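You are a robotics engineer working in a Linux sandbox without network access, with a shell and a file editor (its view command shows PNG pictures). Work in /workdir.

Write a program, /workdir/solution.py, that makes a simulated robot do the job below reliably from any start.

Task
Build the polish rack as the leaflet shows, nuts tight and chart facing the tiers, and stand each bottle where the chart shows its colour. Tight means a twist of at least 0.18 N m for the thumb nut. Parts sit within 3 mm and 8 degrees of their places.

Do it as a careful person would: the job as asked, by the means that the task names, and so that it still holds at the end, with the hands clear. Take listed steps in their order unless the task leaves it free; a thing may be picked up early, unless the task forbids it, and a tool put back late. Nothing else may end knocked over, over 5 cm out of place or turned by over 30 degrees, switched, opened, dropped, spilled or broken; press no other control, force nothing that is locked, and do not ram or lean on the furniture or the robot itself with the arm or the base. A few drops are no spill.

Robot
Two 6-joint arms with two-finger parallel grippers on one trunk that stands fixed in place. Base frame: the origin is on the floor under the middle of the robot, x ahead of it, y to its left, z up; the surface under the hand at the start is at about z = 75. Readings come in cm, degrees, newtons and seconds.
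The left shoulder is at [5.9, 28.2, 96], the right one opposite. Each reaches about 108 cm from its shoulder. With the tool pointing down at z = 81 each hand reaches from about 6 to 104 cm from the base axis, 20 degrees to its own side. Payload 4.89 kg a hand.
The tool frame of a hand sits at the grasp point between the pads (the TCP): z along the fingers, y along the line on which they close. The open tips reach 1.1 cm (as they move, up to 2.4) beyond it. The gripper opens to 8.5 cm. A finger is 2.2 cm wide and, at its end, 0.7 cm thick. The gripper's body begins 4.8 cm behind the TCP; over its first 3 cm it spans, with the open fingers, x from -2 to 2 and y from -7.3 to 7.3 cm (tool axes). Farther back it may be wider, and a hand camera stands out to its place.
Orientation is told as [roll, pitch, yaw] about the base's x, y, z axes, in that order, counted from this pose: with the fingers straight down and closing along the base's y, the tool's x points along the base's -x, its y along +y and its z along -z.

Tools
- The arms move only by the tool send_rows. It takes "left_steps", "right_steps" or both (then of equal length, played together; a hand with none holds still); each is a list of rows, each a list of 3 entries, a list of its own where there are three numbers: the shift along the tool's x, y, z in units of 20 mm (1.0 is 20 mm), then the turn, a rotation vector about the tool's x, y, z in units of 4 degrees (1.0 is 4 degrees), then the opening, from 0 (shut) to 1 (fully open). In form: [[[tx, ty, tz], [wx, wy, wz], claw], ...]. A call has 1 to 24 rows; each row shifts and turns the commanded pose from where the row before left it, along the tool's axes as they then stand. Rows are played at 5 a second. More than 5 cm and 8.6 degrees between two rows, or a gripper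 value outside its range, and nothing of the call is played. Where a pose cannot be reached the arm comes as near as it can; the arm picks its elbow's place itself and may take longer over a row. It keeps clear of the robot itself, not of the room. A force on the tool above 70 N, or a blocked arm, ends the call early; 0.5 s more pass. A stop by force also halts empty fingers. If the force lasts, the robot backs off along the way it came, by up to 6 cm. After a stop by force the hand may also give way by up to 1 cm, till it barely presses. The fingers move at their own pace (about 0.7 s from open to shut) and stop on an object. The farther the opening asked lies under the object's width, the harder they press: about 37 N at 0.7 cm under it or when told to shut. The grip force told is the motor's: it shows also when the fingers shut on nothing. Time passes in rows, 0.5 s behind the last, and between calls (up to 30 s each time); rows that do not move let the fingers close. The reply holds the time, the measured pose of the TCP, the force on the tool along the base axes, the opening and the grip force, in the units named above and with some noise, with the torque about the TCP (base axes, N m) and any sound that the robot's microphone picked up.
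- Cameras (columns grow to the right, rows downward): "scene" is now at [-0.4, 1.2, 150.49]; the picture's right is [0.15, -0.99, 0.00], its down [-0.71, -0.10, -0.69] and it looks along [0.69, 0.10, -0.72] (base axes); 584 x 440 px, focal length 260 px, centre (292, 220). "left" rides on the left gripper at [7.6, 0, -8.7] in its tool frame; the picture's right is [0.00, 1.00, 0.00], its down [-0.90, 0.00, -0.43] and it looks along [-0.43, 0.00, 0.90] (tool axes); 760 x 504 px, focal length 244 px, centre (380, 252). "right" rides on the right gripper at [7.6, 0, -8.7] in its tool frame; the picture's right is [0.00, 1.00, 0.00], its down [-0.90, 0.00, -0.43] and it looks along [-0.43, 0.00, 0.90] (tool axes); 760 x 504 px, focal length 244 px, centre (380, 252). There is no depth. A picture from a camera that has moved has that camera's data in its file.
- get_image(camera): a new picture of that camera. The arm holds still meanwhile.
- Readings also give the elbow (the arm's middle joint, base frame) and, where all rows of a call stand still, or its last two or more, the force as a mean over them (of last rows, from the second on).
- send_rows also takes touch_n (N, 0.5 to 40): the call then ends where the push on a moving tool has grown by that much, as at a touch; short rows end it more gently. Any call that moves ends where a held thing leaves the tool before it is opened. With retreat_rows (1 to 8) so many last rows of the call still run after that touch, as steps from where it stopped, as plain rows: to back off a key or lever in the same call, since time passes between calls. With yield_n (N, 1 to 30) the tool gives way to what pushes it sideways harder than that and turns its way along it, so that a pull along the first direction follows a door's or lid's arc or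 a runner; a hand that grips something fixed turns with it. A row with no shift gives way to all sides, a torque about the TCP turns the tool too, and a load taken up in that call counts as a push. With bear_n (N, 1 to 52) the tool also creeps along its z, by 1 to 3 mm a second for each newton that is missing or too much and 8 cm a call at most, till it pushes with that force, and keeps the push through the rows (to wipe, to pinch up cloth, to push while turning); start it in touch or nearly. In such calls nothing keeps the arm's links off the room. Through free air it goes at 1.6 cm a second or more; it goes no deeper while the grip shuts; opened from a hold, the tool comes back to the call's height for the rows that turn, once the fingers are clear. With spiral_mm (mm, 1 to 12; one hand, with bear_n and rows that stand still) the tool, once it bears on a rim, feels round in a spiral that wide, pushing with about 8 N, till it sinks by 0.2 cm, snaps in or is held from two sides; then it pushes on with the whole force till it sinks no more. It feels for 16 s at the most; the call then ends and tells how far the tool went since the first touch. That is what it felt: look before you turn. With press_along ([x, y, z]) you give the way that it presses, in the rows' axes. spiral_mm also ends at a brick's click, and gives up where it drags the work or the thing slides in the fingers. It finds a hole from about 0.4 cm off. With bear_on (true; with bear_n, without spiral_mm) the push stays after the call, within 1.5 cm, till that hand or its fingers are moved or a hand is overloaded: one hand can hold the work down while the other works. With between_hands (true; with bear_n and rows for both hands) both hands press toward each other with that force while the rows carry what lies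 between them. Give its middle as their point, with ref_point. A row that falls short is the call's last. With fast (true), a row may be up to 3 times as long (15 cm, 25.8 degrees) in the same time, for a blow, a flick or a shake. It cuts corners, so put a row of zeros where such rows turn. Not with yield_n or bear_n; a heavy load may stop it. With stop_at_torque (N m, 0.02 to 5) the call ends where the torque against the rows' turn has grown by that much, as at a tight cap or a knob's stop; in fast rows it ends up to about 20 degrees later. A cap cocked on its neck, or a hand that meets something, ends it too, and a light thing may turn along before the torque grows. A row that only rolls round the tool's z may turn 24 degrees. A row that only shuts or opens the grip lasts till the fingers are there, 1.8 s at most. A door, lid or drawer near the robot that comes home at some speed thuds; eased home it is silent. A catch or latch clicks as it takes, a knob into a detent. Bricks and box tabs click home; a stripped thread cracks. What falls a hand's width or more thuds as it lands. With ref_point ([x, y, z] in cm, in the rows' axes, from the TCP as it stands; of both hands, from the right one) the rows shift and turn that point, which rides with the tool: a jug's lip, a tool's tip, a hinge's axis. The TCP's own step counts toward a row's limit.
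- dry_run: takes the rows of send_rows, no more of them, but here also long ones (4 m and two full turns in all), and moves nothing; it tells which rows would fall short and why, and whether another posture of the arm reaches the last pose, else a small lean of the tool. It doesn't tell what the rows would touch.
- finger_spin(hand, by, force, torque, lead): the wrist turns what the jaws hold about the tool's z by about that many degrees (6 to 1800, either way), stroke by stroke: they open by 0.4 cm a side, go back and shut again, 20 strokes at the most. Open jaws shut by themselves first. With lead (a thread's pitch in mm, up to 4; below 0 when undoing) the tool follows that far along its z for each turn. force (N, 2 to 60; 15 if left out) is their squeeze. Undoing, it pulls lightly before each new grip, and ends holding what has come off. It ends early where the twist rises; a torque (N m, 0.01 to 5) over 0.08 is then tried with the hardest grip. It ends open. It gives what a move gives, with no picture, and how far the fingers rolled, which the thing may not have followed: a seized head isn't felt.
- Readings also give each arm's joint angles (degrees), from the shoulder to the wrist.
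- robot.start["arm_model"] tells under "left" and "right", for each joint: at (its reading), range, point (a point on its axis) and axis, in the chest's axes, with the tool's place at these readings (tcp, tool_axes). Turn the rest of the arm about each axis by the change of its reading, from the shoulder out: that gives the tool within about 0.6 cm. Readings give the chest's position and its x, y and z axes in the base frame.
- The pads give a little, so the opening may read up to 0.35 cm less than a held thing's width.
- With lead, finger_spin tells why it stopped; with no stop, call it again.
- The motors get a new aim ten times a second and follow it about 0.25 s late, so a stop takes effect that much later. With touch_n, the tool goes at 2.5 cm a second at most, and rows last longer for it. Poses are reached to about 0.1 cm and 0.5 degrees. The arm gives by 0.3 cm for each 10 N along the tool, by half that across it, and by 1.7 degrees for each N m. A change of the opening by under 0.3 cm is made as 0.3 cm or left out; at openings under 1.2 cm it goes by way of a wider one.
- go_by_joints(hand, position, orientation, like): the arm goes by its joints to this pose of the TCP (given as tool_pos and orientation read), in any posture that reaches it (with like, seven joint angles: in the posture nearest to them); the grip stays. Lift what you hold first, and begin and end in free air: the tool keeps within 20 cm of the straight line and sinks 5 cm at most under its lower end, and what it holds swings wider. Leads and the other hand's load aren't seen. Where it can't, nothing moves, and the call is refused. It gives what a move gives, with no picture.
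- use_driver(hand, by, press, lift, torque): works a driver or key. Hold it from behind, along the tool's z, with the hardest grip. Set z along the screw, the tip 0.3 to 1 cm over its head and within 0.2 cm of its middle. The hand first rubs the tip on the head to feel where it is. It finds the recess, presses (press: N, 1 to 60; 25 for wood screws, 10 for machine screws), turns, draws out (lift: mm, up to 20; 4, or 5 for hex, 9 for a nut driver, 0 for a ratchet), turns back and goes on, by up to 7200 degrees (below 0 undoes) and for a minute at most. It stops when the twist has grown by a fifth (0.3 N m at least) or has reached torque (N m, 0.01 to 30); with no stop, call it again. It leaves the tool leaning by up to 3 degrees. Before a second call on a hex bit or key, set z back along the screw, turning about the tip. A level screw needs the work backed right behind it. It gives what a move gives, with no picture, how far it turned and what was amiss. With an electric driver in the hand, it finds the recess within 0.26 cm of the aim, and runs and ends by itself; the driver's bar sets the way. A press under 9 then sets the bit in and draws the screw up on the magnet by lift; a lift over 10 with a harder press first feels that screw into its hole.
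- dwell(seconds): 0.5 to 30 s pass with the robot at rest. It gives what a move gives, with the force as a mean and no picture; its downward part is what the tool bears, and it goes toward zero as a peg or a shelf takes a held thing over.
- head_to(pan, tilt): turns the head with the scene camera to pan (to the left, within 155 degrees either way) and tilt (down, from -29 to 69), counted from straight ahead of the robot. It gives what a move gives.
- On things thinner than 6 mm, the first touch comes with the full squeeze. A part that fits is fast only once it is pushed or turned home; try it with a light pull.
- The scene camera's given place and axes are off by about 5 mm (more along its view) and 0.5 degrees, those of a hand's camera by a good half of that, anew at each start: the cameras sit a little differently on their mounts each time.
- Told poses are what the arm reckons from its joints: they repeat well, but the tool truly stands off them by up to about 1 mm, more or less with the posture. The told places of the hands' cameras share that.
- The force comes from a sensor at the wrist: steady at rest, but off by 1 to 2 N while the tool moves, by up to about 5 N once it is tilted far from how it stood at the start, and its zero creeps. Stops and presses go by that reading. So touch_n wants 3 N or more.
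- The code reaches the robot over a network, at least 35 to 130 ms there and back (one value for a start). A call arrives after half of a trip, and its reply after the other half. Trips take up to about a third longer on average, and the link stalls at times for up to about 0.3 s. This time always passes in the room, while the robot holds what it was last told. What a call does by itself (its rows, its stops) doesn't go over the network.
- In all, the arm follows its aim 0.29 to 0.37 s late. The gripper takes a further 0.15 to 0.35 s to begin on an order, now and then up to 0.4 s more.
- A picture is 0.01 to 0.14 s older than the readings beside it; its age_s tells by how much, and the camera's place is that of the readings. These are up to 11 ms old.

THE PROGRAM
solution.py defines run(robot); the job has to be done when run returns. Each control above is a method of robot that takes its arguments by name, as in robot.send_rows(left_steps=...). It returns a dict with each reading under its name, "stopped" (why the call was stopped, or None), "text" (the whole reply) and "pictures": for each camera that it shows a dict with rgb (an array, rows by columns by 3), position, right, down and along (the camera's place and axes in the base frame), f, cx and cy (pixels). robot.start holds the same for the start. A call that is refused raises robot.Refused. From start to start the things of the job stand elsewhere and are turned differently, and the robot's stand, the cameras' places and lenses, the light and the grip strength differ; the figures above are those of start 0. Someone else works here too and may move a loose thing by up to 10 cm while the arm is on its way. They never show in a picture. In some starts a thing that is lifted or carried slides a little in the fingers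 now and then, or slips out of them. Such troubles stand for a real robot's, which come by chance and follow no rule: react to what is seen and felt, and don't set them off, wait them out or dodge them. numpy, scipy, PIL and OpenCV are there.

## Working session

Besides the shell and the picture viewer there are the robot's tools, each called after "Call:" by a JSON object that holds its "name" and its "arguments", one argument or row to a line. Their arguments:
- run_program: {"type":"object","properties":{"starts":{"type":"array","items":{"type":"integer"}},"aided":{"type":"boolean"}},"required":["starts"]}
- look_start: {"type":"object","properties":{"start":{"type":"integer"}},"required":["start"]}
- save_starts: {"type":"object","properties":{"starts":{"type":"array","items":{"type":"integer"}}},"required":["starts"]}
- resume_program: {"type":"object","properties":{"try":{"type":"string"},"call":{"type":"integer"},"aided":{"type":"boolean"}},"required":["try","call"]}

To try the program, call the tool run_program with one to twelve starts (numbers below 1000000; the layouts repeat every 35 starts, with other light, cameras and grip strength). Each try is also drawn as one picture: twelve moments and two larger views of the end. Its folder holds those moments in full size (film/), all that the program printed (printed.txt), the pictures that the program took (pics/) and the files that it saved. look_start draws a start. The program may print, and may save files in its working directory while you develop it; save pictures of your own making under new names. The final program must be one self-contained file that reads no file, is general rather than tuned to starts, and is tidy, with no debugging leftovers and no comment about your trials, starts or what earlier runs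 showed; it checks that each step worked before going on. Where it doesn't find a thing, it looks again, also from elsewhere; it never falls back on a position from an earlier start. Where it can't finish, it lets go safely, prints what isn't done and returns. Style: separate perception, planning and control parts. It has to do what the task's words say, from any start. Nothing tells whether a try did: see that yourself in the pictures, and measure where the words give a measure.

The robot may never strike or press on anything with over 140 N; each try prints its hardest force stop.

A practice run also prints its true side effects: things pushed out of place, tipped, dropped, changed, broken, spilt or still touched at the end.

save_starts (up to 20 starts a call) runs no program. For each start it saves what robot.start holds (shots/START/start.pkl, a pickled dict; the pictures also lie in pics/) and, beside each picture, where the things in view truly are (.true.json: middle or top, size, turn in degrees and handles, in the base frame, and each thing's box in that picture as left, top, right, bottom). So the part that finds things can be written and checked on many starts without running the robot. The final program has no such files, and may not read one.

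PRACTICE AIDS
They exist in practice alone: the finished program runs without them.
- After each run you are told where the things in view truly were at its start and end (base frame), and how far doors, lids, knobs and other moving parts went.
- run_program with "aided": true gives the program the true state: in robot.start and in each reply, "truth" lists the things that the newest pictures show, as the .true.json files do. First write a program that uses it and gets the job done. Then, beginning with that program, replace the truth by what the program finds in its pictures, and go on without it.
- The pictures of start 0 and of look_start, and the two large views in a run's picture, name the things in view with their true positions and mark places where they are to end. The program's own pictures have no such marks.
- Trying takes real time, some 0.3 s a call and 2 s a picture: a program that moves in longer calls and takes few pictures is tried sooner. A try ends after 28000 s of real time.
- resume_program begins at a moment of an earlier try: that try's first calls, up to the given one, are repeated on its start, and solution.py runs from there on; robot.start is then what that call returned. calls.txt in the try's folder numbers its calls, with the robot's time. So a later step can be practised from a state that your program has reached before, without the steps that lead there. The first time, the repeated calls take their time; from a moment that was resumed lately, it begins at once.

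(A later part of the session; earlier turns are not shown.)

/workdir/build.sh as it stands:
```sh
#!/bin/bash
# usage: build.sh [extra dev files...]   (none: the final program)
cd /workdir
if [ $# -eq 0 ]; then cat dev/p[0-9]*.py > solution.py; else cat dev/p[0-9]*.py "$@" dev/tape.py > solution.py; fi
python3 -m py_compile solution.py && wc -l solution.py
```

```bash
cd /workdir && cat tmp/t6.py; (time python3 tmp/t6.py 1 10 14 22 31 > tmp/a.txt 2>&1) 2>&1 | grep real & python3 tmp/t6.py 3 11 17 29 32 > tmp/b.txt 2>&1; wait; cat tmp/a.txt tmp/b.txt | cut -c1-220
```

```text
exec(open('/workdir/devlib.py').read())
names={BASE:'slotted rack base',TIER:'bottle tier',SIDE:'stepped side',CHART:'colour chart'}
for n in [int(a) for a in sys.argv[1:]] or SURV:
    t0=time.time(); tt=[]
    def lap(): tt.append(round(time.time()-t0-sum(tt)))
    V,M=survey_views(n); T=truth_of(n); balance_colours(V,Job.TABLE_TOP)
    S=Scene(); S.items=find_parts(BASE,RESTS[BASE],1,V,Area((62,5),22,25),[]); lap()
    A=Area(S.base.place,26,54)
    for m in M.values(): calibrate(m,V,S.base,[])
    refine(S.base,V,[]); lap()
    S.find_lacking(V,A,(TIER,CHART)); lap()
    for m in M.values(): calibrate(m,V,S.base,S.items[1:])
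    for i in S.items: refine(i,V,S.items)
    lap()
    S.find_lacking(V,A); TB=true_bottles(n); lap(); K=S.items
    tr=[find_tray([i for i in K if i.shape in sh],V) for sh in ((TIER,),(BOTTLE,CHART,NUT))]; lap()
    print(n,tt,len(K),S.lacking_colours,[f'{i} {credit(i,V,K):.2f}' for i in K if credit(i,V,K)<0.6])
    o=[]
    for i in K:
        if i.shape is BOTTLE: t=TB[i.colour]
        elif i.shape is NUT:
            if abs(i.place[2]-75.9)>.01: o.append(f'nut z{i.place[2]:.2f}')
            continue
        else: t=min([t for t in T if t['name']==names[i.shape]],key=lambda t:np.linalg.norm(i.middle-t['centre']))
        e=np.linalg.norm(i.middle-t['centre']); dt=tilt_of(i.pose)-t['tilt']
        if e>0.2 or abs(dt)>2: o.append(f"{i} e={e:.2f} {tilt_of(i.pose):.0f}/{t['tilt']}")
    ch=[i for i in K if i.shape is CHART][0]
    print('   ',o,read_chart(ch,V,K)==[CN[:3],CN[3:6],CN[6:]],[t and (transform(inverse(ch.pose),t.place)[:2].round(1).tolist(),round(yaw_of(t.pose)-yaw_of(ch.pose))%180) for t in tr],flush=True)
    lf=find_leaflet([v for v in V if v.side=='right'])
    pickle.dump([(i.shape.name,i.pose,i.colour) for i in [*K,*tr,lf] if i],open(f'/workdir/tmp/scene{n}.pkl','wb'))
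real	3m9.063s
1 [3, 0, 11, 2, 19, 1] 18 [] ['blue bottle 0.59', 'nut 0.55']
    ['side e=0.20 0/0', 'yellow bottle e=0.22 55/55', 'purple bottle e=0.20 76/75'] True [([-69.6, 1.5], 92), ([-12.0, 0.2], 90)]
10 [3, 1, 10, 2, 19, 1] 18 [] []
    ['purple bottle e=0.21 46/46'] True [([-69.1, -1.2], 88), ([-12.0, -0.1], 90)]
14 [2, 1, 11, 2, 20, 1] 18 [] ['yellow bottle 0.59']
    ['chart e=0.21 0/0'] True [([-68.8, -3.7], 94), ([-12.2, 0.2], 90)]
22 [2, 1, 11, 2, 21, 0] 18 [] []
    ['side e=0.20 0/0'] True [([-68.1, 6.5], 80), ([-12.1, -0.0], 90)]
31 [3, 0, 12, 2, 20, 1] 18 [] ['purple bottle 0.54', 'black bottle 0.56']
    ['purple bottle e=0.50 91/92'] True [([-70.9, -2.3], 84), ([-12.1, -0.0], 90)]
3 [3, 0, 11, 2, 21, 0] 18 [] []
    [] True [([-69.6, -1.6], 92), ([-12.1, -0.0], 90)]
11 [3, 0, 11, 2, 20, 1] 18 [] ['blue bottle 0.51']
    [] True [([-70.3, 1.4], 88), ([-12.3, 0.1], 90)]
17 [2, 1, 11, 2, 19, 0] 18 [] ['nut 0.55']
    [] True [([-69.1, -5.0], 92), ([-12.3, 0.1], 90)]
29 [2, 1, 11, 2, 20, 0] 18 [] []
    ['tier e=0.21 0/0'] True [([-70.4, -0.8], 90), ([-12.1, -0.0], 90)]
32 [2, 1, 11, 2, 20, 1] 18 [] []
    [] True [([-69.2, -1.8], 96), ([-12.3, 0.0], 90)]
```

```bash
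cd /workdir && ./build.sh dev/elog.py && rm -rf /tmp/dev_015 && cp -r dev /tmp/dev_015
```

```text
2415 solution.py
```

Call:
{"name": "run_program", "arguments": {
  "starts": [36,38,67,64],
  "aided": true
}}

```text
start 36: the program ran to its end; ended at 1192 s after 553 calls; force stops 0; side effects: none; picture: runs/015_start36/film.png
truly, at the start (base frame, cm): slotted rack base middle [58.9, 5.9, 75.8], turned -2.0 degrees; stepped side middle [62.4, 47.0, 84.4], turned -87.0 degrees; stepped side middle [62.6, 42.5, 84.4], turned -87.0 degrees; bottle tier middle [62.9, 36.6, 76.9], turned 2.0 degrees; bottle tier middle [63.2, 29.3, 76.9], turned 3.0 degrees; bottle tier middle [72.7, 18.8, 76.8], turned -177.0 degrees; gel polish bottle middle [60.3, -22.5, 79.5], turned -18.0 degrees; gel polish bottle middle [56.7, -16.5, 79.5], turned -44.0 degrees; gel polish bottle middle [75.3, -29.9, 78.1], turned -42.0 degrees; gel polish bottle middle [54.9, -23.9, 79.5], turned -74.0 degrees; gel polish bottle middle [62.1, -10.9, 79.5], turned -91.0 degrees; gel polish bottle middle [43.9, -23.6, 76.3], turned 68.0 degrees; gel polish bottle middle [67.8, -4.1, 77.2], turned 176.0 degrees; gel polish bottle middle [68.1, -23.9, 79.5], turned -74.0 degrees; gel polish bottle middle [66.7, -17.6, 79.5], turned 60.0 degrees; colour chart middle [61.5, -35.7, 81.1], turned 180.0 degrees
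truly, at the end (base frame, cm): slotted rack base middle [58.7, 6.0, 75.8], turned -2.0 degrees; stepped side middle [50.4, 6.4, 83.6], turned -3.0 degrees; stepped side middle [67.0, 5.8, 83.6], turned -2.0 degrees; bottle tier middle [58.9, 9.3, 85.6], turned -2.0 degrees; bottle tier middle [58.6, 4.7, 82.4], turned -2.0 degrees; bottle tier middle [58.5, 0.1, 79.2], turned -2.0 degrees; gel polish bottle middle [53.8, 0.1, 82.4], turned 70.0 degrees; gel polish bottle middle [58.4, 0.0, 82.4], turned 44.0 degrees; gel polish bottle middle [63.0, 0.0, 82.4], turned -74.0 degrees; gel polish bottle middle [54.0, 4.9, 85.6], turned 13.0 degrees; gel polish bottle middle [58.7, 4.6, 85.6], turned -4.0 degrees; gel polish bottle middle [63.1, 4.6, 85.6], turned 80.0 degrees; gel polish bottle middle [54.4, 9.4, 88.8], turned -148.0 degrees; gel polish bottle middle [58.9, 9.4, 88.8], turned 14.0 degrees; gel polish bottle middle [63.5, 9.1, 88.8], turned 148.0 degrees; colour chart middle [59.1, 13.0, 94.8], turned -2.0 degrees
purple bottle: the purple bottle has not stayed in its place
solution.py:2341: UserWarning: Gimbal lock detected. Setting third angle to zero since it is not possible to uniquely determine all angles.
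  try: m = after(r, *a, **k); dt = _t.process_time() - t0; m and note(f' {name}', m, f'cpu{dt:.0f}' if dt > 2 else '')
blue bottle: the fingers met something on their way to the blue bottle
The rack is built and all bottles stand in their places.

start 38: the program ran to its end; ended at 981 s after 468 calls; force stops 0; side effects: none; picture: runs/015_start38/film.png
truly, at the start (base frame, cm): slotted rack base middle [53.7, 1.0, 75.8], turned 1.0 degrees; stepped side middle [54.6, 42.0, 84.4], turned -88.0 degrees; stepped side middle [54.7, 37.5, 84.4], turned -88.0 degrees; bottle tier middle [57.7, 32.6, 76.9], turned -173.0 degrees; bottle tier middle [55.1, 24.3, 76.9], turned 2.0 degrees; bottle tier middle [65.4, 15.4, 76.9], turned 168.0 degrees; gel polish bottle middle [65.9, -33.9, 79.5], turned -150.0 degrees; gel polish bottle middle [50.1, -9.1, 77.2], turned -12.0 degrees; gel polish bottle middle [60.9, -22.4, 79.5], turned -19.0 degrees; gel polish bottle middle [49.9, -28.9, 79.5], turned -74.0 degrees; gel polish bottle middle [64.2, -14.0, 79.5], turned 167.0 degrees; gel polish bottle middle [55.9, -23.9, 79.5], turned 91.0 degrees; gel polish bottle middle [40.1, -24.4, 76.3], turned 96.0 degrees; gel polish bottle middle [64.7, -27.8, 79.5], turned -115.0 degrees; gel polish bottle middle [58.0, -14.8, 79.5], turned -19.0 degrees; colour chart middle [56.5, -40.7, 81.1], turned -180.0 degrees
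truly, at the end (base frame, cm): slotted rack base middle [53.7, 0.9, 75.8], turned 1.0 degrees; stepped side middle [45.4, 0.9, 83.6], turned 1.0 degrees; stepped side middle [62.0, 1.0, 83.6], turned 0.0 degrees; bottle tier middle [53.7, 4.2, 85.6], turned 180.0 degrees; bottle tier middle [53.7, -0.4, 82.4], turned 0.0 degrees; bottle tier middle [53.7, -5.0, 79.2], turned -179.0 degrees; gel polish bottle middle [49.1, -5.1, 82.4], turned 120.0 degrees; gel polish bottle middle [53.7, -5.1, 82.4], turned 148.0 degrees; gel polish bottle middle [58.3, -5.0, 82.4], turned 72.0 degrees; gel polish bottle middle [49.1, -0.5, 85.6], turned 16.0 degrees; gel polish bottle middle [53.7, -0.5, 85.6], turned -103.0 degrees; gel polish bottle middle [58.2, -0.5, 85.6], turned -175.0 degrees; gel polish bottle middle [49.1, 4.3, 88.8], turned -82.0 degrees; gel polish bottle middle [53.7, 4.2, 88.8], turned -25.0 degrees; gel polish bottle middle [58.2, 4.1, 88.8], turned -110.0 degrees; colour chart middle [53.7, 7.8, 94.8], turned 0.0 degrees
solution.py:2341: UserWarning: Gimbal lock detected. Setting third angle to zero since it is not possible to uniquely determine all angles.
  try: m = after(r, *a, **k); dt = _t.process_time() - t0; m and note(f' {name}', m, f'cpu{dt:.0f}' if dt > 2 else '')
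The rack is built and all bottles stand in their places.

start 67: the program ran to its end; ended at 1575 s after 786 calls; force stops 0; side effects: polish green broken; picture: runs/015_start67/film.png
truly, at the start (base frame, cm): slotted rack base middle [69.5, 0.0, 75.8], turned -90.0 degrees; stepped side middle [63.5, 41.6, 84.4], turned -84.0 degrees; stepped side middle [63.9, 37.2, 84.4], turned -84.0 degrees; bottle tier middle [64.5, 31.3, 76.9], turned 5.0 degrees; bottle tier middle [65.3, 24.0, 76.9], turned 6.0 degrees; bottle tier middle [66.0, 16.8, 76.9], turned 7.0 degrees; gel polish bottle middle [68.6, -29.3, 79.5], turned 23.0 degrees; gel polish bottle middle [59.9, -16.5, 79.5], turned -98.0 degrees; gel polish bottle middle [75.2, -23.9, 79.5], turned -61.0 degrees; gel polish bottle middle [57.0, -32.1, 79.5], turned 142.0 degrees; gel polish bottle middle [80.3, -15.7, 77.9], turned -72.0 degrees; gel polish bottle middle [66.5, -22.7, 79.5], turned -98.0 degrees; gel polish bottle middle [56.4, -21.7, 79.5], turned 85.0 degrees; gel polish bottle middle [75.5, -35.2, 79.5], turned -9.0 degrees; gel polish bottle middle [49.3, -27.3, 76.3], turned -90.0 degrees; colour chart middle [66.5, -40.7, 81.1], turned 180.0 degrees
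truly, at the end (base frame, cm): slotted rack base middle [69.6, 0.0, 75.8], turned -90.0 degrees; stepped side middle [69.7, 8.3, 83.6], turned -91.0 degrees; stepped side middle [69.6, -8.3, 83.6], turned -90.0 degrees; bottle tier middle [72.9, 0.0, 85.6], turned 90.0 degrees; bottle tier middle [68.3, 0.0, 82.4], turned -90.0 degrees; bottle tier middle [63.7, 0.0, 79.2], turned 90.0 degrees; gel polish bottle middle [63.7, 4.7, 82.4], turned 23.0 degrees; gel polish bottle middle [63.7, 0.0, 82.4], turned -98.0 degrees; gel polish bottle middle [63.8, -4.5, 82.4], turned -61.0 degrees; gel polish bottle middle [762.6, -2680.2, -5998.3], turned 122.0 degrees; gel polish bottle middle [68.3, 0.0, 85.6], turned -23.0 degrees; gel polish bottle middle [68.4, -4.6, 85.6], turned -98.0 degrees; gel polish bottle middle [72.9, 4.6, 88.8], turned 85.0 degrees; gel polish bottle middle [73.0, 0.0, 88.8], turned -10.0 degrees; gel polish bottle middle [72.8, -4.6, 88.8], turned 83.0 degrees; colour chart middle [76.5, -0.1, 94.8], turned -90.0 degrees
teal bottle: the teal bottle has not stayed in its place
teal bottle: the teal bottle has not stayed in its place
green bottle: the green bottle has slid too far in the fingers
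green bottle: the green bottle is not where it was
green bottle: there is no way to take the green bottle
green bottle: the green bottle is not where it was
green bottle: the green bottle is not where it was
green bottle: the green bottle is not where it was
green bottle: the green bottle is not where it was
green bottle: the green bottle is not where it was
green bottle: the green bottle is not where it was
green bottle: the green bottle is not where it was
green bottle: the green bottle is not where it was
green bottle: the green bottle is not where it was
green bottle: the green bottle is not where it was
green bottle: the green bottle is not where it was
green bottle: the green bottle is not where it was
green bottle: the fingers did not shut on the green bottle
green bottle: the green bottle is not where it was
green bottle: the green bottle is not where it was
green bottle: the green bottle is not where it was
green bottle: the green bottle is not where it was
green bottle: the green bottle is not where it was
green bottle: the green bottle is not where it was
green bottle: the green bottle is not where it was
green bottle: the green bottle is not where it was
Not done: green bottle

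start 64: the program ran to its end; ended at 1228 s after 613 calls; force stops 0; side effects: none; picture: runs/015_start64/film.png
truly, at the start (base frame, cm): slotted rack base middle [50.8, 5.5, 75.8], turned -176.0 degrees; stepped side middle [51.1, 47.9, 84.4], turned -91.0 degrees; stepped side middle [51.0, 43.4, 84.4], turned -91.0 degrees; bottle tier middle [50.9, 37.5, 76.9], turned -2.0 degrees; bottle tier middle [50.8, 30.2, 76.9], turned -1.0 degrees; bottle tier middle [50.6, 22.9, 76.9], turned 0.0 degrees; gel polish bottle middle [51.5, -23.9, 79.5], turned -110.0 degrees; gel polish bottle middle [35.3, -16.2, 76.3], turned -106.0 degrees; gel polish bottle middle [64.9, -17.9, 78.4], turned -1.0 degrees; gel polish bottle middle [41.8, -22.0, 79.5], turned -56.0 degrees; gel polish bottle middle [64.9, -24.1, 78.3], turned 82.0 degrees; gel polish bottle middle [51.5, -17.7, 79.5], turned -98.0 degrees; gel polish bottle middle [46.1, -12.3, 79.5], turned 96.0 degrees; gel polish bottle middle [42.9, -30.1, 79.5], turned 127.0 degrees; gel polish bottle middle [51.5, -11.5, 79.5], turned -110.0 degrees; colour chart middle [51.5, -35.7, 81.1], turned 180.0 degrees
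truly, at the end (base frame, cm): slotted rack base middle [50.9, 5.5, 75.8], turned -177.0 degrees; stepped side middle [42.6, 5.1, 83.6], turned 3.0 degrees; stepped side middle [59.2, 6.1, 83.6], turned 3.0 degrees; bottle tier middle [50.7, 8.7, 85.6], turned 3.0 degrees; bottle tier middle [51.0, 4.2, 82.4], turned 4.0 degrees; bottle tier middle [51.2, -0.4, 79.2], turned 3.0 degrees; gel polish bottle middle [46.6, -0.6, 82.4], turned 175.0 degrees; gel polish bottle middle [51.1, -0.3, 82.4], turned 26.0 degrees; gel polish bottle middle [55.8, -0.1, 82.4], turned 93.0 degrees; gel polish bottle middle [46.3, 3.9, 85.6], turned -154.0 degrees; gel polish bottle middle [51.1, 4.3, 85.6], turned 172.0 degrees; gel polish bottle middle [55.6, 4.4, 85.6], turned -4.0 degrees; gel polish bottle middle [46.1, 8.4, 88.8], turned 9.0 degrees; gel polish bottle middle [50.7, 8.8, 88.8], turned -140.0 degrees; gel polish bottle middle [55.2, 9.0, 88.8], turned 164.0 degrees; colour chart middle [50.5, 12.5, 94.8], turned 3.0 degrees
green bottle: the green bottle has not stayed in its place
solution.py:2341: UserWarning: Gimbal lock detected. Setting third angle to zero since it is not possible to uniquely determine all angles.
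  try: m = after(r, *a, **k); dt = _t.process_time() - t0; m and note(f' {name}', m, f'cpu{dt:.0f}' if dt > 2 else '')
The rack is built and all bottles stand in their places.
```

```bash
cd /workdir; grep -n "=====" runs/015_start67/log.txt | head -40 | cut -c1-80 | tr '\n' ' '; echo; awk '/===== black/,0' runs/015_start67/log.txt | head -150 | cut -c1-190
```

```text
27:[31 47s] >attempt ===== right side 40:[48 105s] >attempt ===== left side 53:[64 133s] >attempt ===== bottom tier 65:[80 160s] >attempt ===== middle tier 77:[96 189s] >attempt ===== top tier 89:[112 218s] >attempt ===== chart 101:[129 249s] >attempt ===== left nut 115:[208 460s] >attempt ===== right nut 130:[306 705s] >attempt ===== black bottle 139:[321 746s] >attempt ===== black bottle 149:[337 775s] >attempt ===== pink bottle 160:[352 804s] >attempt ===== purple bottle 170:[367 832s] >attempt ===== blue bottle 180:[382 856s] >attempt ===== teal bottle 189:[396 886s] >attempt ===== teal bottle 207:[418 935s] >attempt ===== teal bottle 217:[440 979s] >attempt ===== teal bottle 235:[462 1029s] >attempt ===== teal bottle 244:[484 1073s] >attempt ===== teal bottle 254:[499 1095s] >attempt ===== green bottle 264:[515 1126s] >attempt ===== green bottle 271:[519 1130s] >attempt ===== green bottle 286:[553 1175s] >attempt ===== green bottle 296:[562 1198s] >attempt ===== green bottle 306:[570 1212s] >attempt ===== green bottle 316:[578 1223s] >attempt ===== green bottle 326:[586 1233s] >attempt ===== green bottle 336:[592 1243s] >attempt ===== yellow bottle 347:[608 1272s] >attempt ===== orange bottle 358:[623 1294s] >attempt ===== red bottle 372:[642 1324s] >attempt ===== green bottle 382:[651 1341s] >attempt ===== green bottle 392:[657 1352s] >attempt ===== green bottle 402:[665 1365s] >attempt ===== green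 bottle 413:[675 1382s] >attempt ===== green bottle 423:[683 1395s] >attempt ===== green bottle 433:[691 1408s] >attempt ===== green bottle 443:[699 1424s] >attempt ===== green bottle 455:[715 1454s] >attempt ===== green bottle 462:[720 1466s] >attempt ===== green bottle 
[306 705s] >attempt ===== black bottle
[306 705s]  plan black bottle NO PLAN gap Limits(gap=0.2, lean=30, swing=0) goals 1 
[306 705s]  plan bottle black [52.66, -27.28, 76.32] [-107.89, -79.29, 108.7] s=0.71 ASIDE left c=1.0 w=1.6 ['yaw 1 lean 33 gap 2.0', 'yaw 6 lean 60 gap 2.0'] 
[306 705s]  plan bottle black [52.66, -27.28, 76.32] [-107.89, -79.29, 108.7] s=0.71 left c=0.8 w=1.6 ['yaw -179 lean 33 gap 2.0', 'yaw -30 lean 60 gap 1.2'] 
[310 724s]  confirm True bottle black [52.94, -27.25, 76.73] [-179.93, 77.54, 1.11] s=0.71 moved [-0.4, -0.02, -0.31, 0.06, 9.19, -0.01] 
[314 731s]  take F[-0.1, 1.1, -1.3] M[-0.16, -0.09, -0.13] o1.71 
[317 738s]  measure_load slip [0.26, -0.02, 0.13, 0.03, -9.08, -0.01] s=0.89 F[-0.5, -1.0, -1.4] M[0.03, -0.16, 0.17] o1.71 
[319 743s]  follow STOP stopped in row 8 (left hand): the force on the tool changed by as much F[-0.6, -0.7, -0.1] M[0.04, -0.18, 0.12] o1.71 
[319 743s]  lower_to h=-0.01 F[-0.6, -0.7, -0.1] M[0.04, -0.18, 0.12] o1.71 
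[321 746s] >attempt ===== black bottle
[321 746s]  plan bottle black [64.64, -38.08, 75.9] [0.0, 0.0, -30.0] s=0.89 right c=0.0 w=1.6 ['yaw -0 lean 12 gap 2.0', 'yaw -0 lean 12 gap 1.3'] 
[326 755s]  confirm True bottle black [64.6, -37.93, 75.9] [-0.0, -0.0, 0.0] s=0.73 moved [-0.04, 0.15, -0.0, -0.0, -0.0, 0.0] 
[330 763s]  take F[0.0, -0.5, -0.6] M[0.05, -0.02, 0.01] o1.71 
[332 768s]  measure_load slip [0.01, -0.0, -0.03, -0.01, -0.11, 0.0] s=0.77 F[-0.9, -0.2, 0.0] M[0.02, -0.11, 0.03] o1.71 
[332 768s]  track_rack True [0.03, -0.0, 0.06, -0.0, 0.01, 0.01] 
[334 773s]  lower_to h=-0.08 F[-0.3, -0.1, 0.8] M[0.0, 0.0, 0.03] o1.71 
[334 773s]  insert True off [0.05, -0.06, -0.08, 0.08, -0.21, 0.1] 
[337 775s]  track_rack True [0.02, -0.0, -0.0, 0.0, 0.0, -0.04] 
[337 775s]  sighting black bottle 0.83 
[337 775s] >attempt ===== pink bottle
[337 775s]  plan bottle pink [75.48, -35.25, 75.9] [-0.0, 0.0, 0.0] s=0.81 right c=0.0 w=1.6 ['yaw 0 lean 12 gap 2.0', 'yaw -0 lean 12 gap 0.9'] 
[341 782s]  confirm True bottle pink [75.49, -35.24, 75.9] [-0.0, 0.0, 0.0] s=0.82 moved [0.01, 0.01, 0.0, 0.0, -0.0, -0.0] 
[345 790s]  take F[-0.2, -0.3, -1.1] M[0.03, -0.05, 0.01] o1.68 
[347 795s]  measure_load slip [0.11, -0.0, 0.01, -0.01, 0.11, -0.0] s=0.69 F[-0.5, 0.1, -0.5] M[-0.01, -0.06, 0.01] o1.68 
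[347 795s]  track_rack True [0.01, -0.01, -0.02, 0.0, 0.01, 0.01] 
[349 801s]  follow STOP stopped in row 11 (right hand): the force on the tool changed by as mu F[0.2, -0.1, 0.8] M[0.0, 0.0, 0.03] o1.68 
[349 801s]  lower_to h=-0.02 F[0.2, -0.1, 0.8] M[0.0, 0.0, 0.03] o1.68 
[349 801s]  insert True off [0.05, 0.01, -0.02, 0.06, 0.0, 0.12] 
[352 804s]  track_rack True [0.02, -0.02, 0.01, 0.01, 0.0, -0.0] 
[352 804s]  sighting pink bottle 0.78 
[352 804s] >attempt ===== purple bottle
[352 804s]  plan bottle purple [56.43, -21.76, 75.9] [0.0, -0.0, 0.01] s=0.79 right c=0.0 w=1.6 ['yaw 0 lean 12 gap 2.0', 'yaw -0 lean 12 gap 0.9'] 
[356 810s]  confirm True bottle purple [56.43, -21.75, 75.9] [-0.0, -0.0, 0.01] s=0.78 moved [0.0, 0.0, -0.0, -0.0, 0.0, -0.0] 
[360 818s]  take F[0.2, -0.9, -1.1] M[0.1, 0.02, 0.02] o1.71 
[362 823s]  measure_load slip [0.02, -0.0, 0.06, -0.01, -0.1, 0.0] s=0.70 F[0.4, 0.0, -0.4] M[-0.01, 0.06, 0.01] o1.71 
[362 823s]  track_rack True [-0.04, 0.0, 0.01, -0.0, 0.0, 0.02] 
[364 829s]  lower_to h=-0.02 F[0.1, 0.0, 0.8] M[-0.02, 0.03, 0.02] o1.71 
[364 829s]  insert True off [0.02, -0.03, -0.02, 0.06, -0.12, 0.1] 
[367 832s]  track_rack True [0.01, 0.0, 0.0, -0.0, 0.0, -0.02] 
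[367 832s]  sighting purple bottle 0.77 
[367 832s] >attempt ===== blue bottle
[367 832s]  plan bottle blue [66.51, -22.77, 75.9] [0.0, 0.0, 0.0] s=0.80 right c=0.0 w=1.6 ['yaw 0 lean 12 gap 2.0', 'yaw -0 lean 12 gap 1.5'] 
[371 837s]  confirm True bottle blue [66.5, -22.75, 75.9] [-0.0, 0.0, 0.0] s=0.80 moved [-0.01, 0.01, -0.0, -0.0, -0.0, -0.0] 
[375 845s]  take F[0.1, -0.3, -0.8] M[0.03, 0.0, 0.0] o1.71 
[377 848s]  measure_load slip [-0.07, -0.05, 0.06, -0.01, 2.58, -0.0] s=0.95 F[0.3, 0.1, -0.3] M[-0.03, 0.04, 0.01] o1.71 
[377 848s]  track_rack True [0.01, -0.02, -0.01, -0.0, 0.01, 0.01] 
[379 853s]  lower_to h=-0.00 F[-0.2, 0.0, 2.8] M[-0.06, -0.01, 0.01] o1.71 
[379 853s]  insert True off [0.02, -0.08, -0.0, -0.03, -0.04, -0.01] 
[382 856s]  track_rack True [-0.0, 0.04, -0.0, 0.0, 0.0, -0.01] 
[382 856s]  sighting blue bottle 0.83 
[382 856s] >attempt ===== teal bottle
[382 856s]  plan teal bottle NO PLAN gap Limits(gap=0.2, lean=30, swing=0) goals 1 
[382 856s]  plan bottle teal [77.26, -15.84, 76.09] [-8.4, 59.43, -9.56] s=0.82 ASIDE right c=0.8 w=1.6 ['yaw 0 lean 0 gap 0.3', 'yaw 6 lean 60 gap 2.0'] 
[382 856s]  plan bottle teal [77.26, -15.84, 76.09] [-8.4, 59.43, -9.56] s=0.82 right c=1.4 w=1.6 ['yaw 0 lean 0 gap 0.4', 'yaw 30 lean 60 gap 1.4'] 
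[386 867s]  confirm True bottle teal [77.15, -15.81, 76.31] [0.26, 60.47, 0.17] s=0.89 moved [-0.24, 0.03, 0.02, 0.26, 0.68, 0.0] 
[390 875s]  take F[0.5, -0.6, -0.8] M[0.08, 0.05, 0.01] o1.65 
[392 879s]  measure_load slip [0.2, 0.06, -0.09, 0.05, 0.51, -0.01] s=0.87 F[-0.5, 0.1, -0.2] M[-0.06, 0.01, -0.04] o1.65 
[394 883s]  follow STOP stopped in row 8 (right hand): the force on the tool changed by as muc F[0.3, 0.2, 1.3] M[-0.05, -0.03, -0.01] o1.65 
[394 883s]  lower_to h=0.06 F[0.3, 0.2, 1.3] M[-0.05, -0.03, -0.01] o1.65 
[396 886s] >attempt ===== teal bottle
[396 886s]  plan bottle teal [67.64, -20.08, 75.9] [0.0, 0.0, 30.0] s=0.87 right c=0.1 w=1.6 ['yaw -0 lean 0 gap 2.0', 'yaw -0 lean 0 gap 0.9'] 
[400 892s]  confirm True bottle teal [67.65, -20.06, 75.9] [-0.0, -0.0, -0.0] s=0.79 moved [0.01, 0.01, 0.0, -0.0, -0.0, -0.0] 
[404 900s]  take F[0.6, 0.3, -0.7] M[-0.04, 0.06, 0.01] o1.71 
[406 904s]  measure_load slip [-0.32, -0.02, -0.37, 0.01, 5.07, -0.0] s=0.86 F[0.9, -0.3, -0.2] M[0.04, 0.12, 0.02] o1.71 
[406 904s]  track_rack True [0.01, -0.0, -0.01, -0.0, -0.0, 0.02] 
[408 908s]  follow STOP stopped in row 8 (right hand): the force on the tool changed by as muc F[0.3, 0.6, 0.5] M[-0.09, 0.05, 0.01] o1.71 
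[408 908s]  lower_to h=0.93 F[0.3, 0.6, 0.5] M[-0.09, 0.05, 0.01] o1.71 
[409 925s]  press_down (8, 3) {'spiral_mm': 3} z=82.53 F[-1.4, 2.4, 4.6] M[0.09, -0.06, 0.04] o1.71 
[409 925s]  insert True off [-0.03, -0.02, 0.48, 0.08, 0.04, 0.59] 
[412 928s]  track_rack True [0.07, -0.0, -0.03, 0.0, -0.0, -0.04] 
[412 928s]  sighting teal bottle 0.26 
[418 935s]  track_rack True [-0.01, -0.01, 0.03, 0.0, -0.01, -0.0] 
[418 935s]  sighting teal bottle 0.24 
[418 935s]  confirm False bottle teal [68.83, 0.07, 81.99] [0.82, -4.15, -0.26] s=0.28 moved [0.56, 0.1, -0.03, 0.8, -4.18, -0.01] 
[418 935s] >lose bottle teal [68.83, 0.07, 81.99] [0.82, -4.15, -0.26] s=0.28
[418 935s] !!attempt the teal bottle has not stayed in its place
[418 935s] >recover .
[418 935s] >attempt ===== teal bottle
[418 935s] >search [68.6  0.  85.6]
[425 948s]  find_lacking True lacking [] 
[425 948s]  search True 
[425 948s]  plan bottle teal [69.92, -0.03, 84.31] [40.45, -78.2, -39.6] s=0.84 ASIDE right c=0.4 w=1.6 ['yaw 1 lean 56 gap 1.8', 'yaw 0 lean 25 gap 2.0'] 
[430 960s]  confirm True bottle teal [69.82, 0.14, 84.25] [1.31, -79.82, 1.54] s=0.76 moved [-0.07, 0.17, 0.09, 1.39, 1.22, -0.0] 
[434 967s]  take F[-1.2, 0.3, -0.9] M[-0.05, -0.11, -0.06] o1.68 
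[436 972s]  measure_load slip [-0.14, -0.05, 0.17, -0.02, -0.65, -0.01] s=0.82 F[1.4, 1.0, 0.3] M[-0.11, 0.12, 0.11] o1.68 
[438 977s]  follow STOP stopped in row 8 (right hand): the force on the tool changed by as muc F[1.3, 0.6, 1.3] M[-0.06, 0.08, 0.07] o1.68 
[438 977s]  lower_to h=0.25 F[1.3, 0.6, 1.3] M[-0.06, 0.08, 0.07] o1.68 
[440 979s] >attempt ===== teal bottle
[440 979s]  plan bottle teal [67.64, -20.08, 75.9] [0.0, 0.0, 0.0] s=0.82 right c=0.1 w=1.6 ['yaw 0 lean 0 gap 2.0', 'yaw -0 lean 0 gap 0.9'] 
[444 984s]  confirm True bottle teal [67.7, -20.18, 75.9] [-0.0, -0.0, -0.0] s=0.80 moved [0.05, -0.1, 0.0, -0.0, -0.0, -0.0] 
[448 992s]  take F[0.2, 0.3, -0.7] M[-0.03, 0.01, 0.01] o1.71 
[450 995s]  measure_load slip [-0.26, -0.04, -0.19, -0.01, 4.6, -0.0] s=0.87 F[0.1, -0.1, -0.2] M[0.02, 0.01, 0.02] o1.71 
[450 995s]  track_rack True [0.03, 0.0, 0.02, 0.0, 0.0, 0.06] 
[452 1000s]  follow STOP stopped in row 8 (right hand): the force on the tool changed by as muc F[0.2, 0.3, 0.8] M[-0.04, 0.03, 0.02] o1.71 
[452 1000s]  lower_to h=1.08 F[0.2, 0.3, 0.8] M[-0.04, 0.03, 0.02] o1.71 
[453 1017s]  press_down (8, 3) {'spiral_mm': 3} z=82.82 F[-4.3, -2.6, 8.8] M[-0.09, 0.1, 0.01] o1.71 
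[453 1017s]  insert True off [0.18, 0.05, 0.75, -0.34, 0.08, 1.85] 
[456 1020s]  track_rack True [0.01, 0.01, -0.04, 0.0, -0.0, -0.11] 
[456 1020s]  sighting teal bottle 0.28 
[462 1029s]  track_rack True [-0.0, -0.01, 0.01, 0.01, -0.02, -0.02] 
[462 1029s]  sighting teal bottle 0.14 
[462 1029s]  confirm False bottle teal [68.45, 0.01, 81.66] [-0.0, 0.0, -0.28] s=0.24 moved [0.14, 0.04, -0.36, -0.03, -0.02, 0.0] 
[462 1029s] >lose bottle teal [68.45, 0.01, 81.66] [-0.0, 0.0, -0.28] s=0.24
[462 1029s] !!attempt the teal bottle has not stayed in its place
[462 1029s] >recover .
[462 1029s] >attempt ===== teal bottle
[462 1029s] >search [68.4  0.  85.2]
[469 1042s]  find_lacking True lacking [] 
[469 1042s]  search True 
[469 1042s]  plan bottle teal [70.02, -0.22, 83.81] [-12.5, -71.7, 13.12] s=0.81 ASIDE right c=0.4 w=1.6 ['yaw -0 lean 47 gap 1.7', 'yaw 0 lean 25 gap 2.0'] 
[474 1053s]  confirm True bottle teal [69.76, 0.08, 84.2] [2.13, -73.62, -0.12] s=0.77 moved [0.29, 0.3, 0.36, 2.03, -1.47, -0.0] 
[478 1060s]  take F[-1.8, 0.3, -1.0] M[-0.05, -0.19, -0.06] o1.68 
[480 1065s]  measure_load slip [-0.35, -0.07, -0.81, -0.04, 3.14, -0.03] s=0.79 F[1.0, 0.8, 0.8] M[-0.08, 0.04, 0.08] o1.68 
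[482 1071s]  lower_to h=-0.49 F[1.1, 0.4, 1.2] M[-0.02, 0.04, 0.07] o1.68 
[484 1073s] >attempt ===== teal bottle
[484 1073s]  plan bottle teal [67.64, -20.08, 75.9] [0.0, 0.0, 0.0] s=0.79 right c=0.1 w=1.6 ['yaw 0 lean 0 gap 2.0', 'yaw -0 lean 0 gap 0.9'] 
[488 1077s]  confirm True bottle teal [67.66, -20.07, 75.9] [-0.0, 0.0, -0.0] s=0.80 moved [0.02, 0.01, 0.0, -0.0, 0.0, -0.0] 
[492 1085s]  take F[0.0, -0.1, -0.2] M[0.0, -0.01, 0.02] o1.71 
[494 1088s]  measure_load slip [0.0, -0.0, 0.01, -0.01, -0.0, -0.0] s=0.70 F[0.9, 0.3, 0.1] M[-0.04, 0.11, 0.04] o1.71 
[494 1088s]  track_rack True [0.02, 0.02, 0.0, 0.0, 0.0, 0.06] 
[496 1093s]  lower_to h=-0.03 F[0.1, 0.4, 2.6] M[-0.08, 0.0, 0.03] o1.71 
[496 1093s]  insert True off [0.05, 0.02, -0.03, -0.25, -0.2, -0.27] 
[499 1095s]  track_rack True [-0.02, -0.0, -0.02, 0.0, 0.0, -0.01] 
[499 1095s]  sighting teal bottle 0.74 
[499 1095s] >attempt ===== green bottle
[499 1095s]  plan bottle green [57.01, -32.17, 75.9] [-0.0, 0.0, 0.0] s=0.72 right c=0.1 w=1.6 ['yaw 0 lean 0 gap 2.0', 'yaw -0 lean 0 gap 0.9'] 
[503 1101s]  confirm True bottle green [57.07, -32.14, 75.9] [0.0, -0.0, 0.0] s=0.78 moved [0.06, 0.03, -0.0, 0.0, -0.0, 0.0] 
[507 1108s]  take F[0.4, -0.2, -1.3] M[0.03, 0.03, 0.01] o1.71 
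[509 1113s]  measure_load slip [0.78, 0.01, -0.89, 0.0, -11.06, 0.0] s=0.81 F[-0.2, 0.1, -0.4] M[-0.01, -0.04, 0.03] o1.71 
[509 1113s]  track_rack True [0.03, -0.02, 0.0, -0.0, 0.0, -0.03] 
[509 1113s] !!attempt the green bottle has slid too far in the fingers
[509 1113s] >recover .
[511 1118s]  measure_load slip [0.77, 0.01, -0.89, 0.01, -11.05, 0.0] s=0.55 F[0.8, 0.6, 0.1] M[-0.08, 0.09, 0.06] o1.71 
[513 1123s]  lower_to h=-0.53 F[1.0, 0.1, -0.2] M[0.01, 0.12, 0.05] o1.71 
[515 1126s] >attempt ===== green bottle
[515 1126s]  plan bottle green [57.07, -32.14, 75.9] [0.0, -0.0, 0.0] s=0.55 right c=0.0 w=1.6 ['yaw 0 lean 12 gap 2.0', 'yaw -0 lean 12 gap 0.9'] 
[519 1130s]  sighting green bottle 0.00 
[519 1130s]  confirm False bottle green [56.33, -33.07, 76.28] [-7.74, 6.77, -0.42] s=0.04 moved [-0.74, -0.93, 0.38, -7.71, 6.79, 0.04] 
[519 1130s] >lose bottle green [56.33, -33.07, 76.28] [-7.74, 6.77, -0.42] s=0.04
[519 1130s] !!attempt the green bottle is not where it was
[519 1130s] >recover .
[519 1130s] >attempt ===== green bottle
[519 1130s] >search [ 56.8 -32.6  79.8]
[525 1136s]  find_lacking False lacking [('bottle', 1)] 
[531 1147s]  find_lacking False lacking [('bottle', 1)] 
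[553 1175s]  find_lacking True lacking [] cpu2
[553 1175s]  search True cpu5
[553 1175s]  plan green bottle NO PLAN gap Limits(gap=0.2, lean=30, swing=0) goals 1 
[553 1175s]  plan green bottle NO PLAN gap Limits(gap=0.2, lean=68.0, swing=0) goals 8 
[553 1175s]  plan green bottle NO PLAN gap Limits(gap=0.2, lean=68.0, swing=0) goals 16 
```

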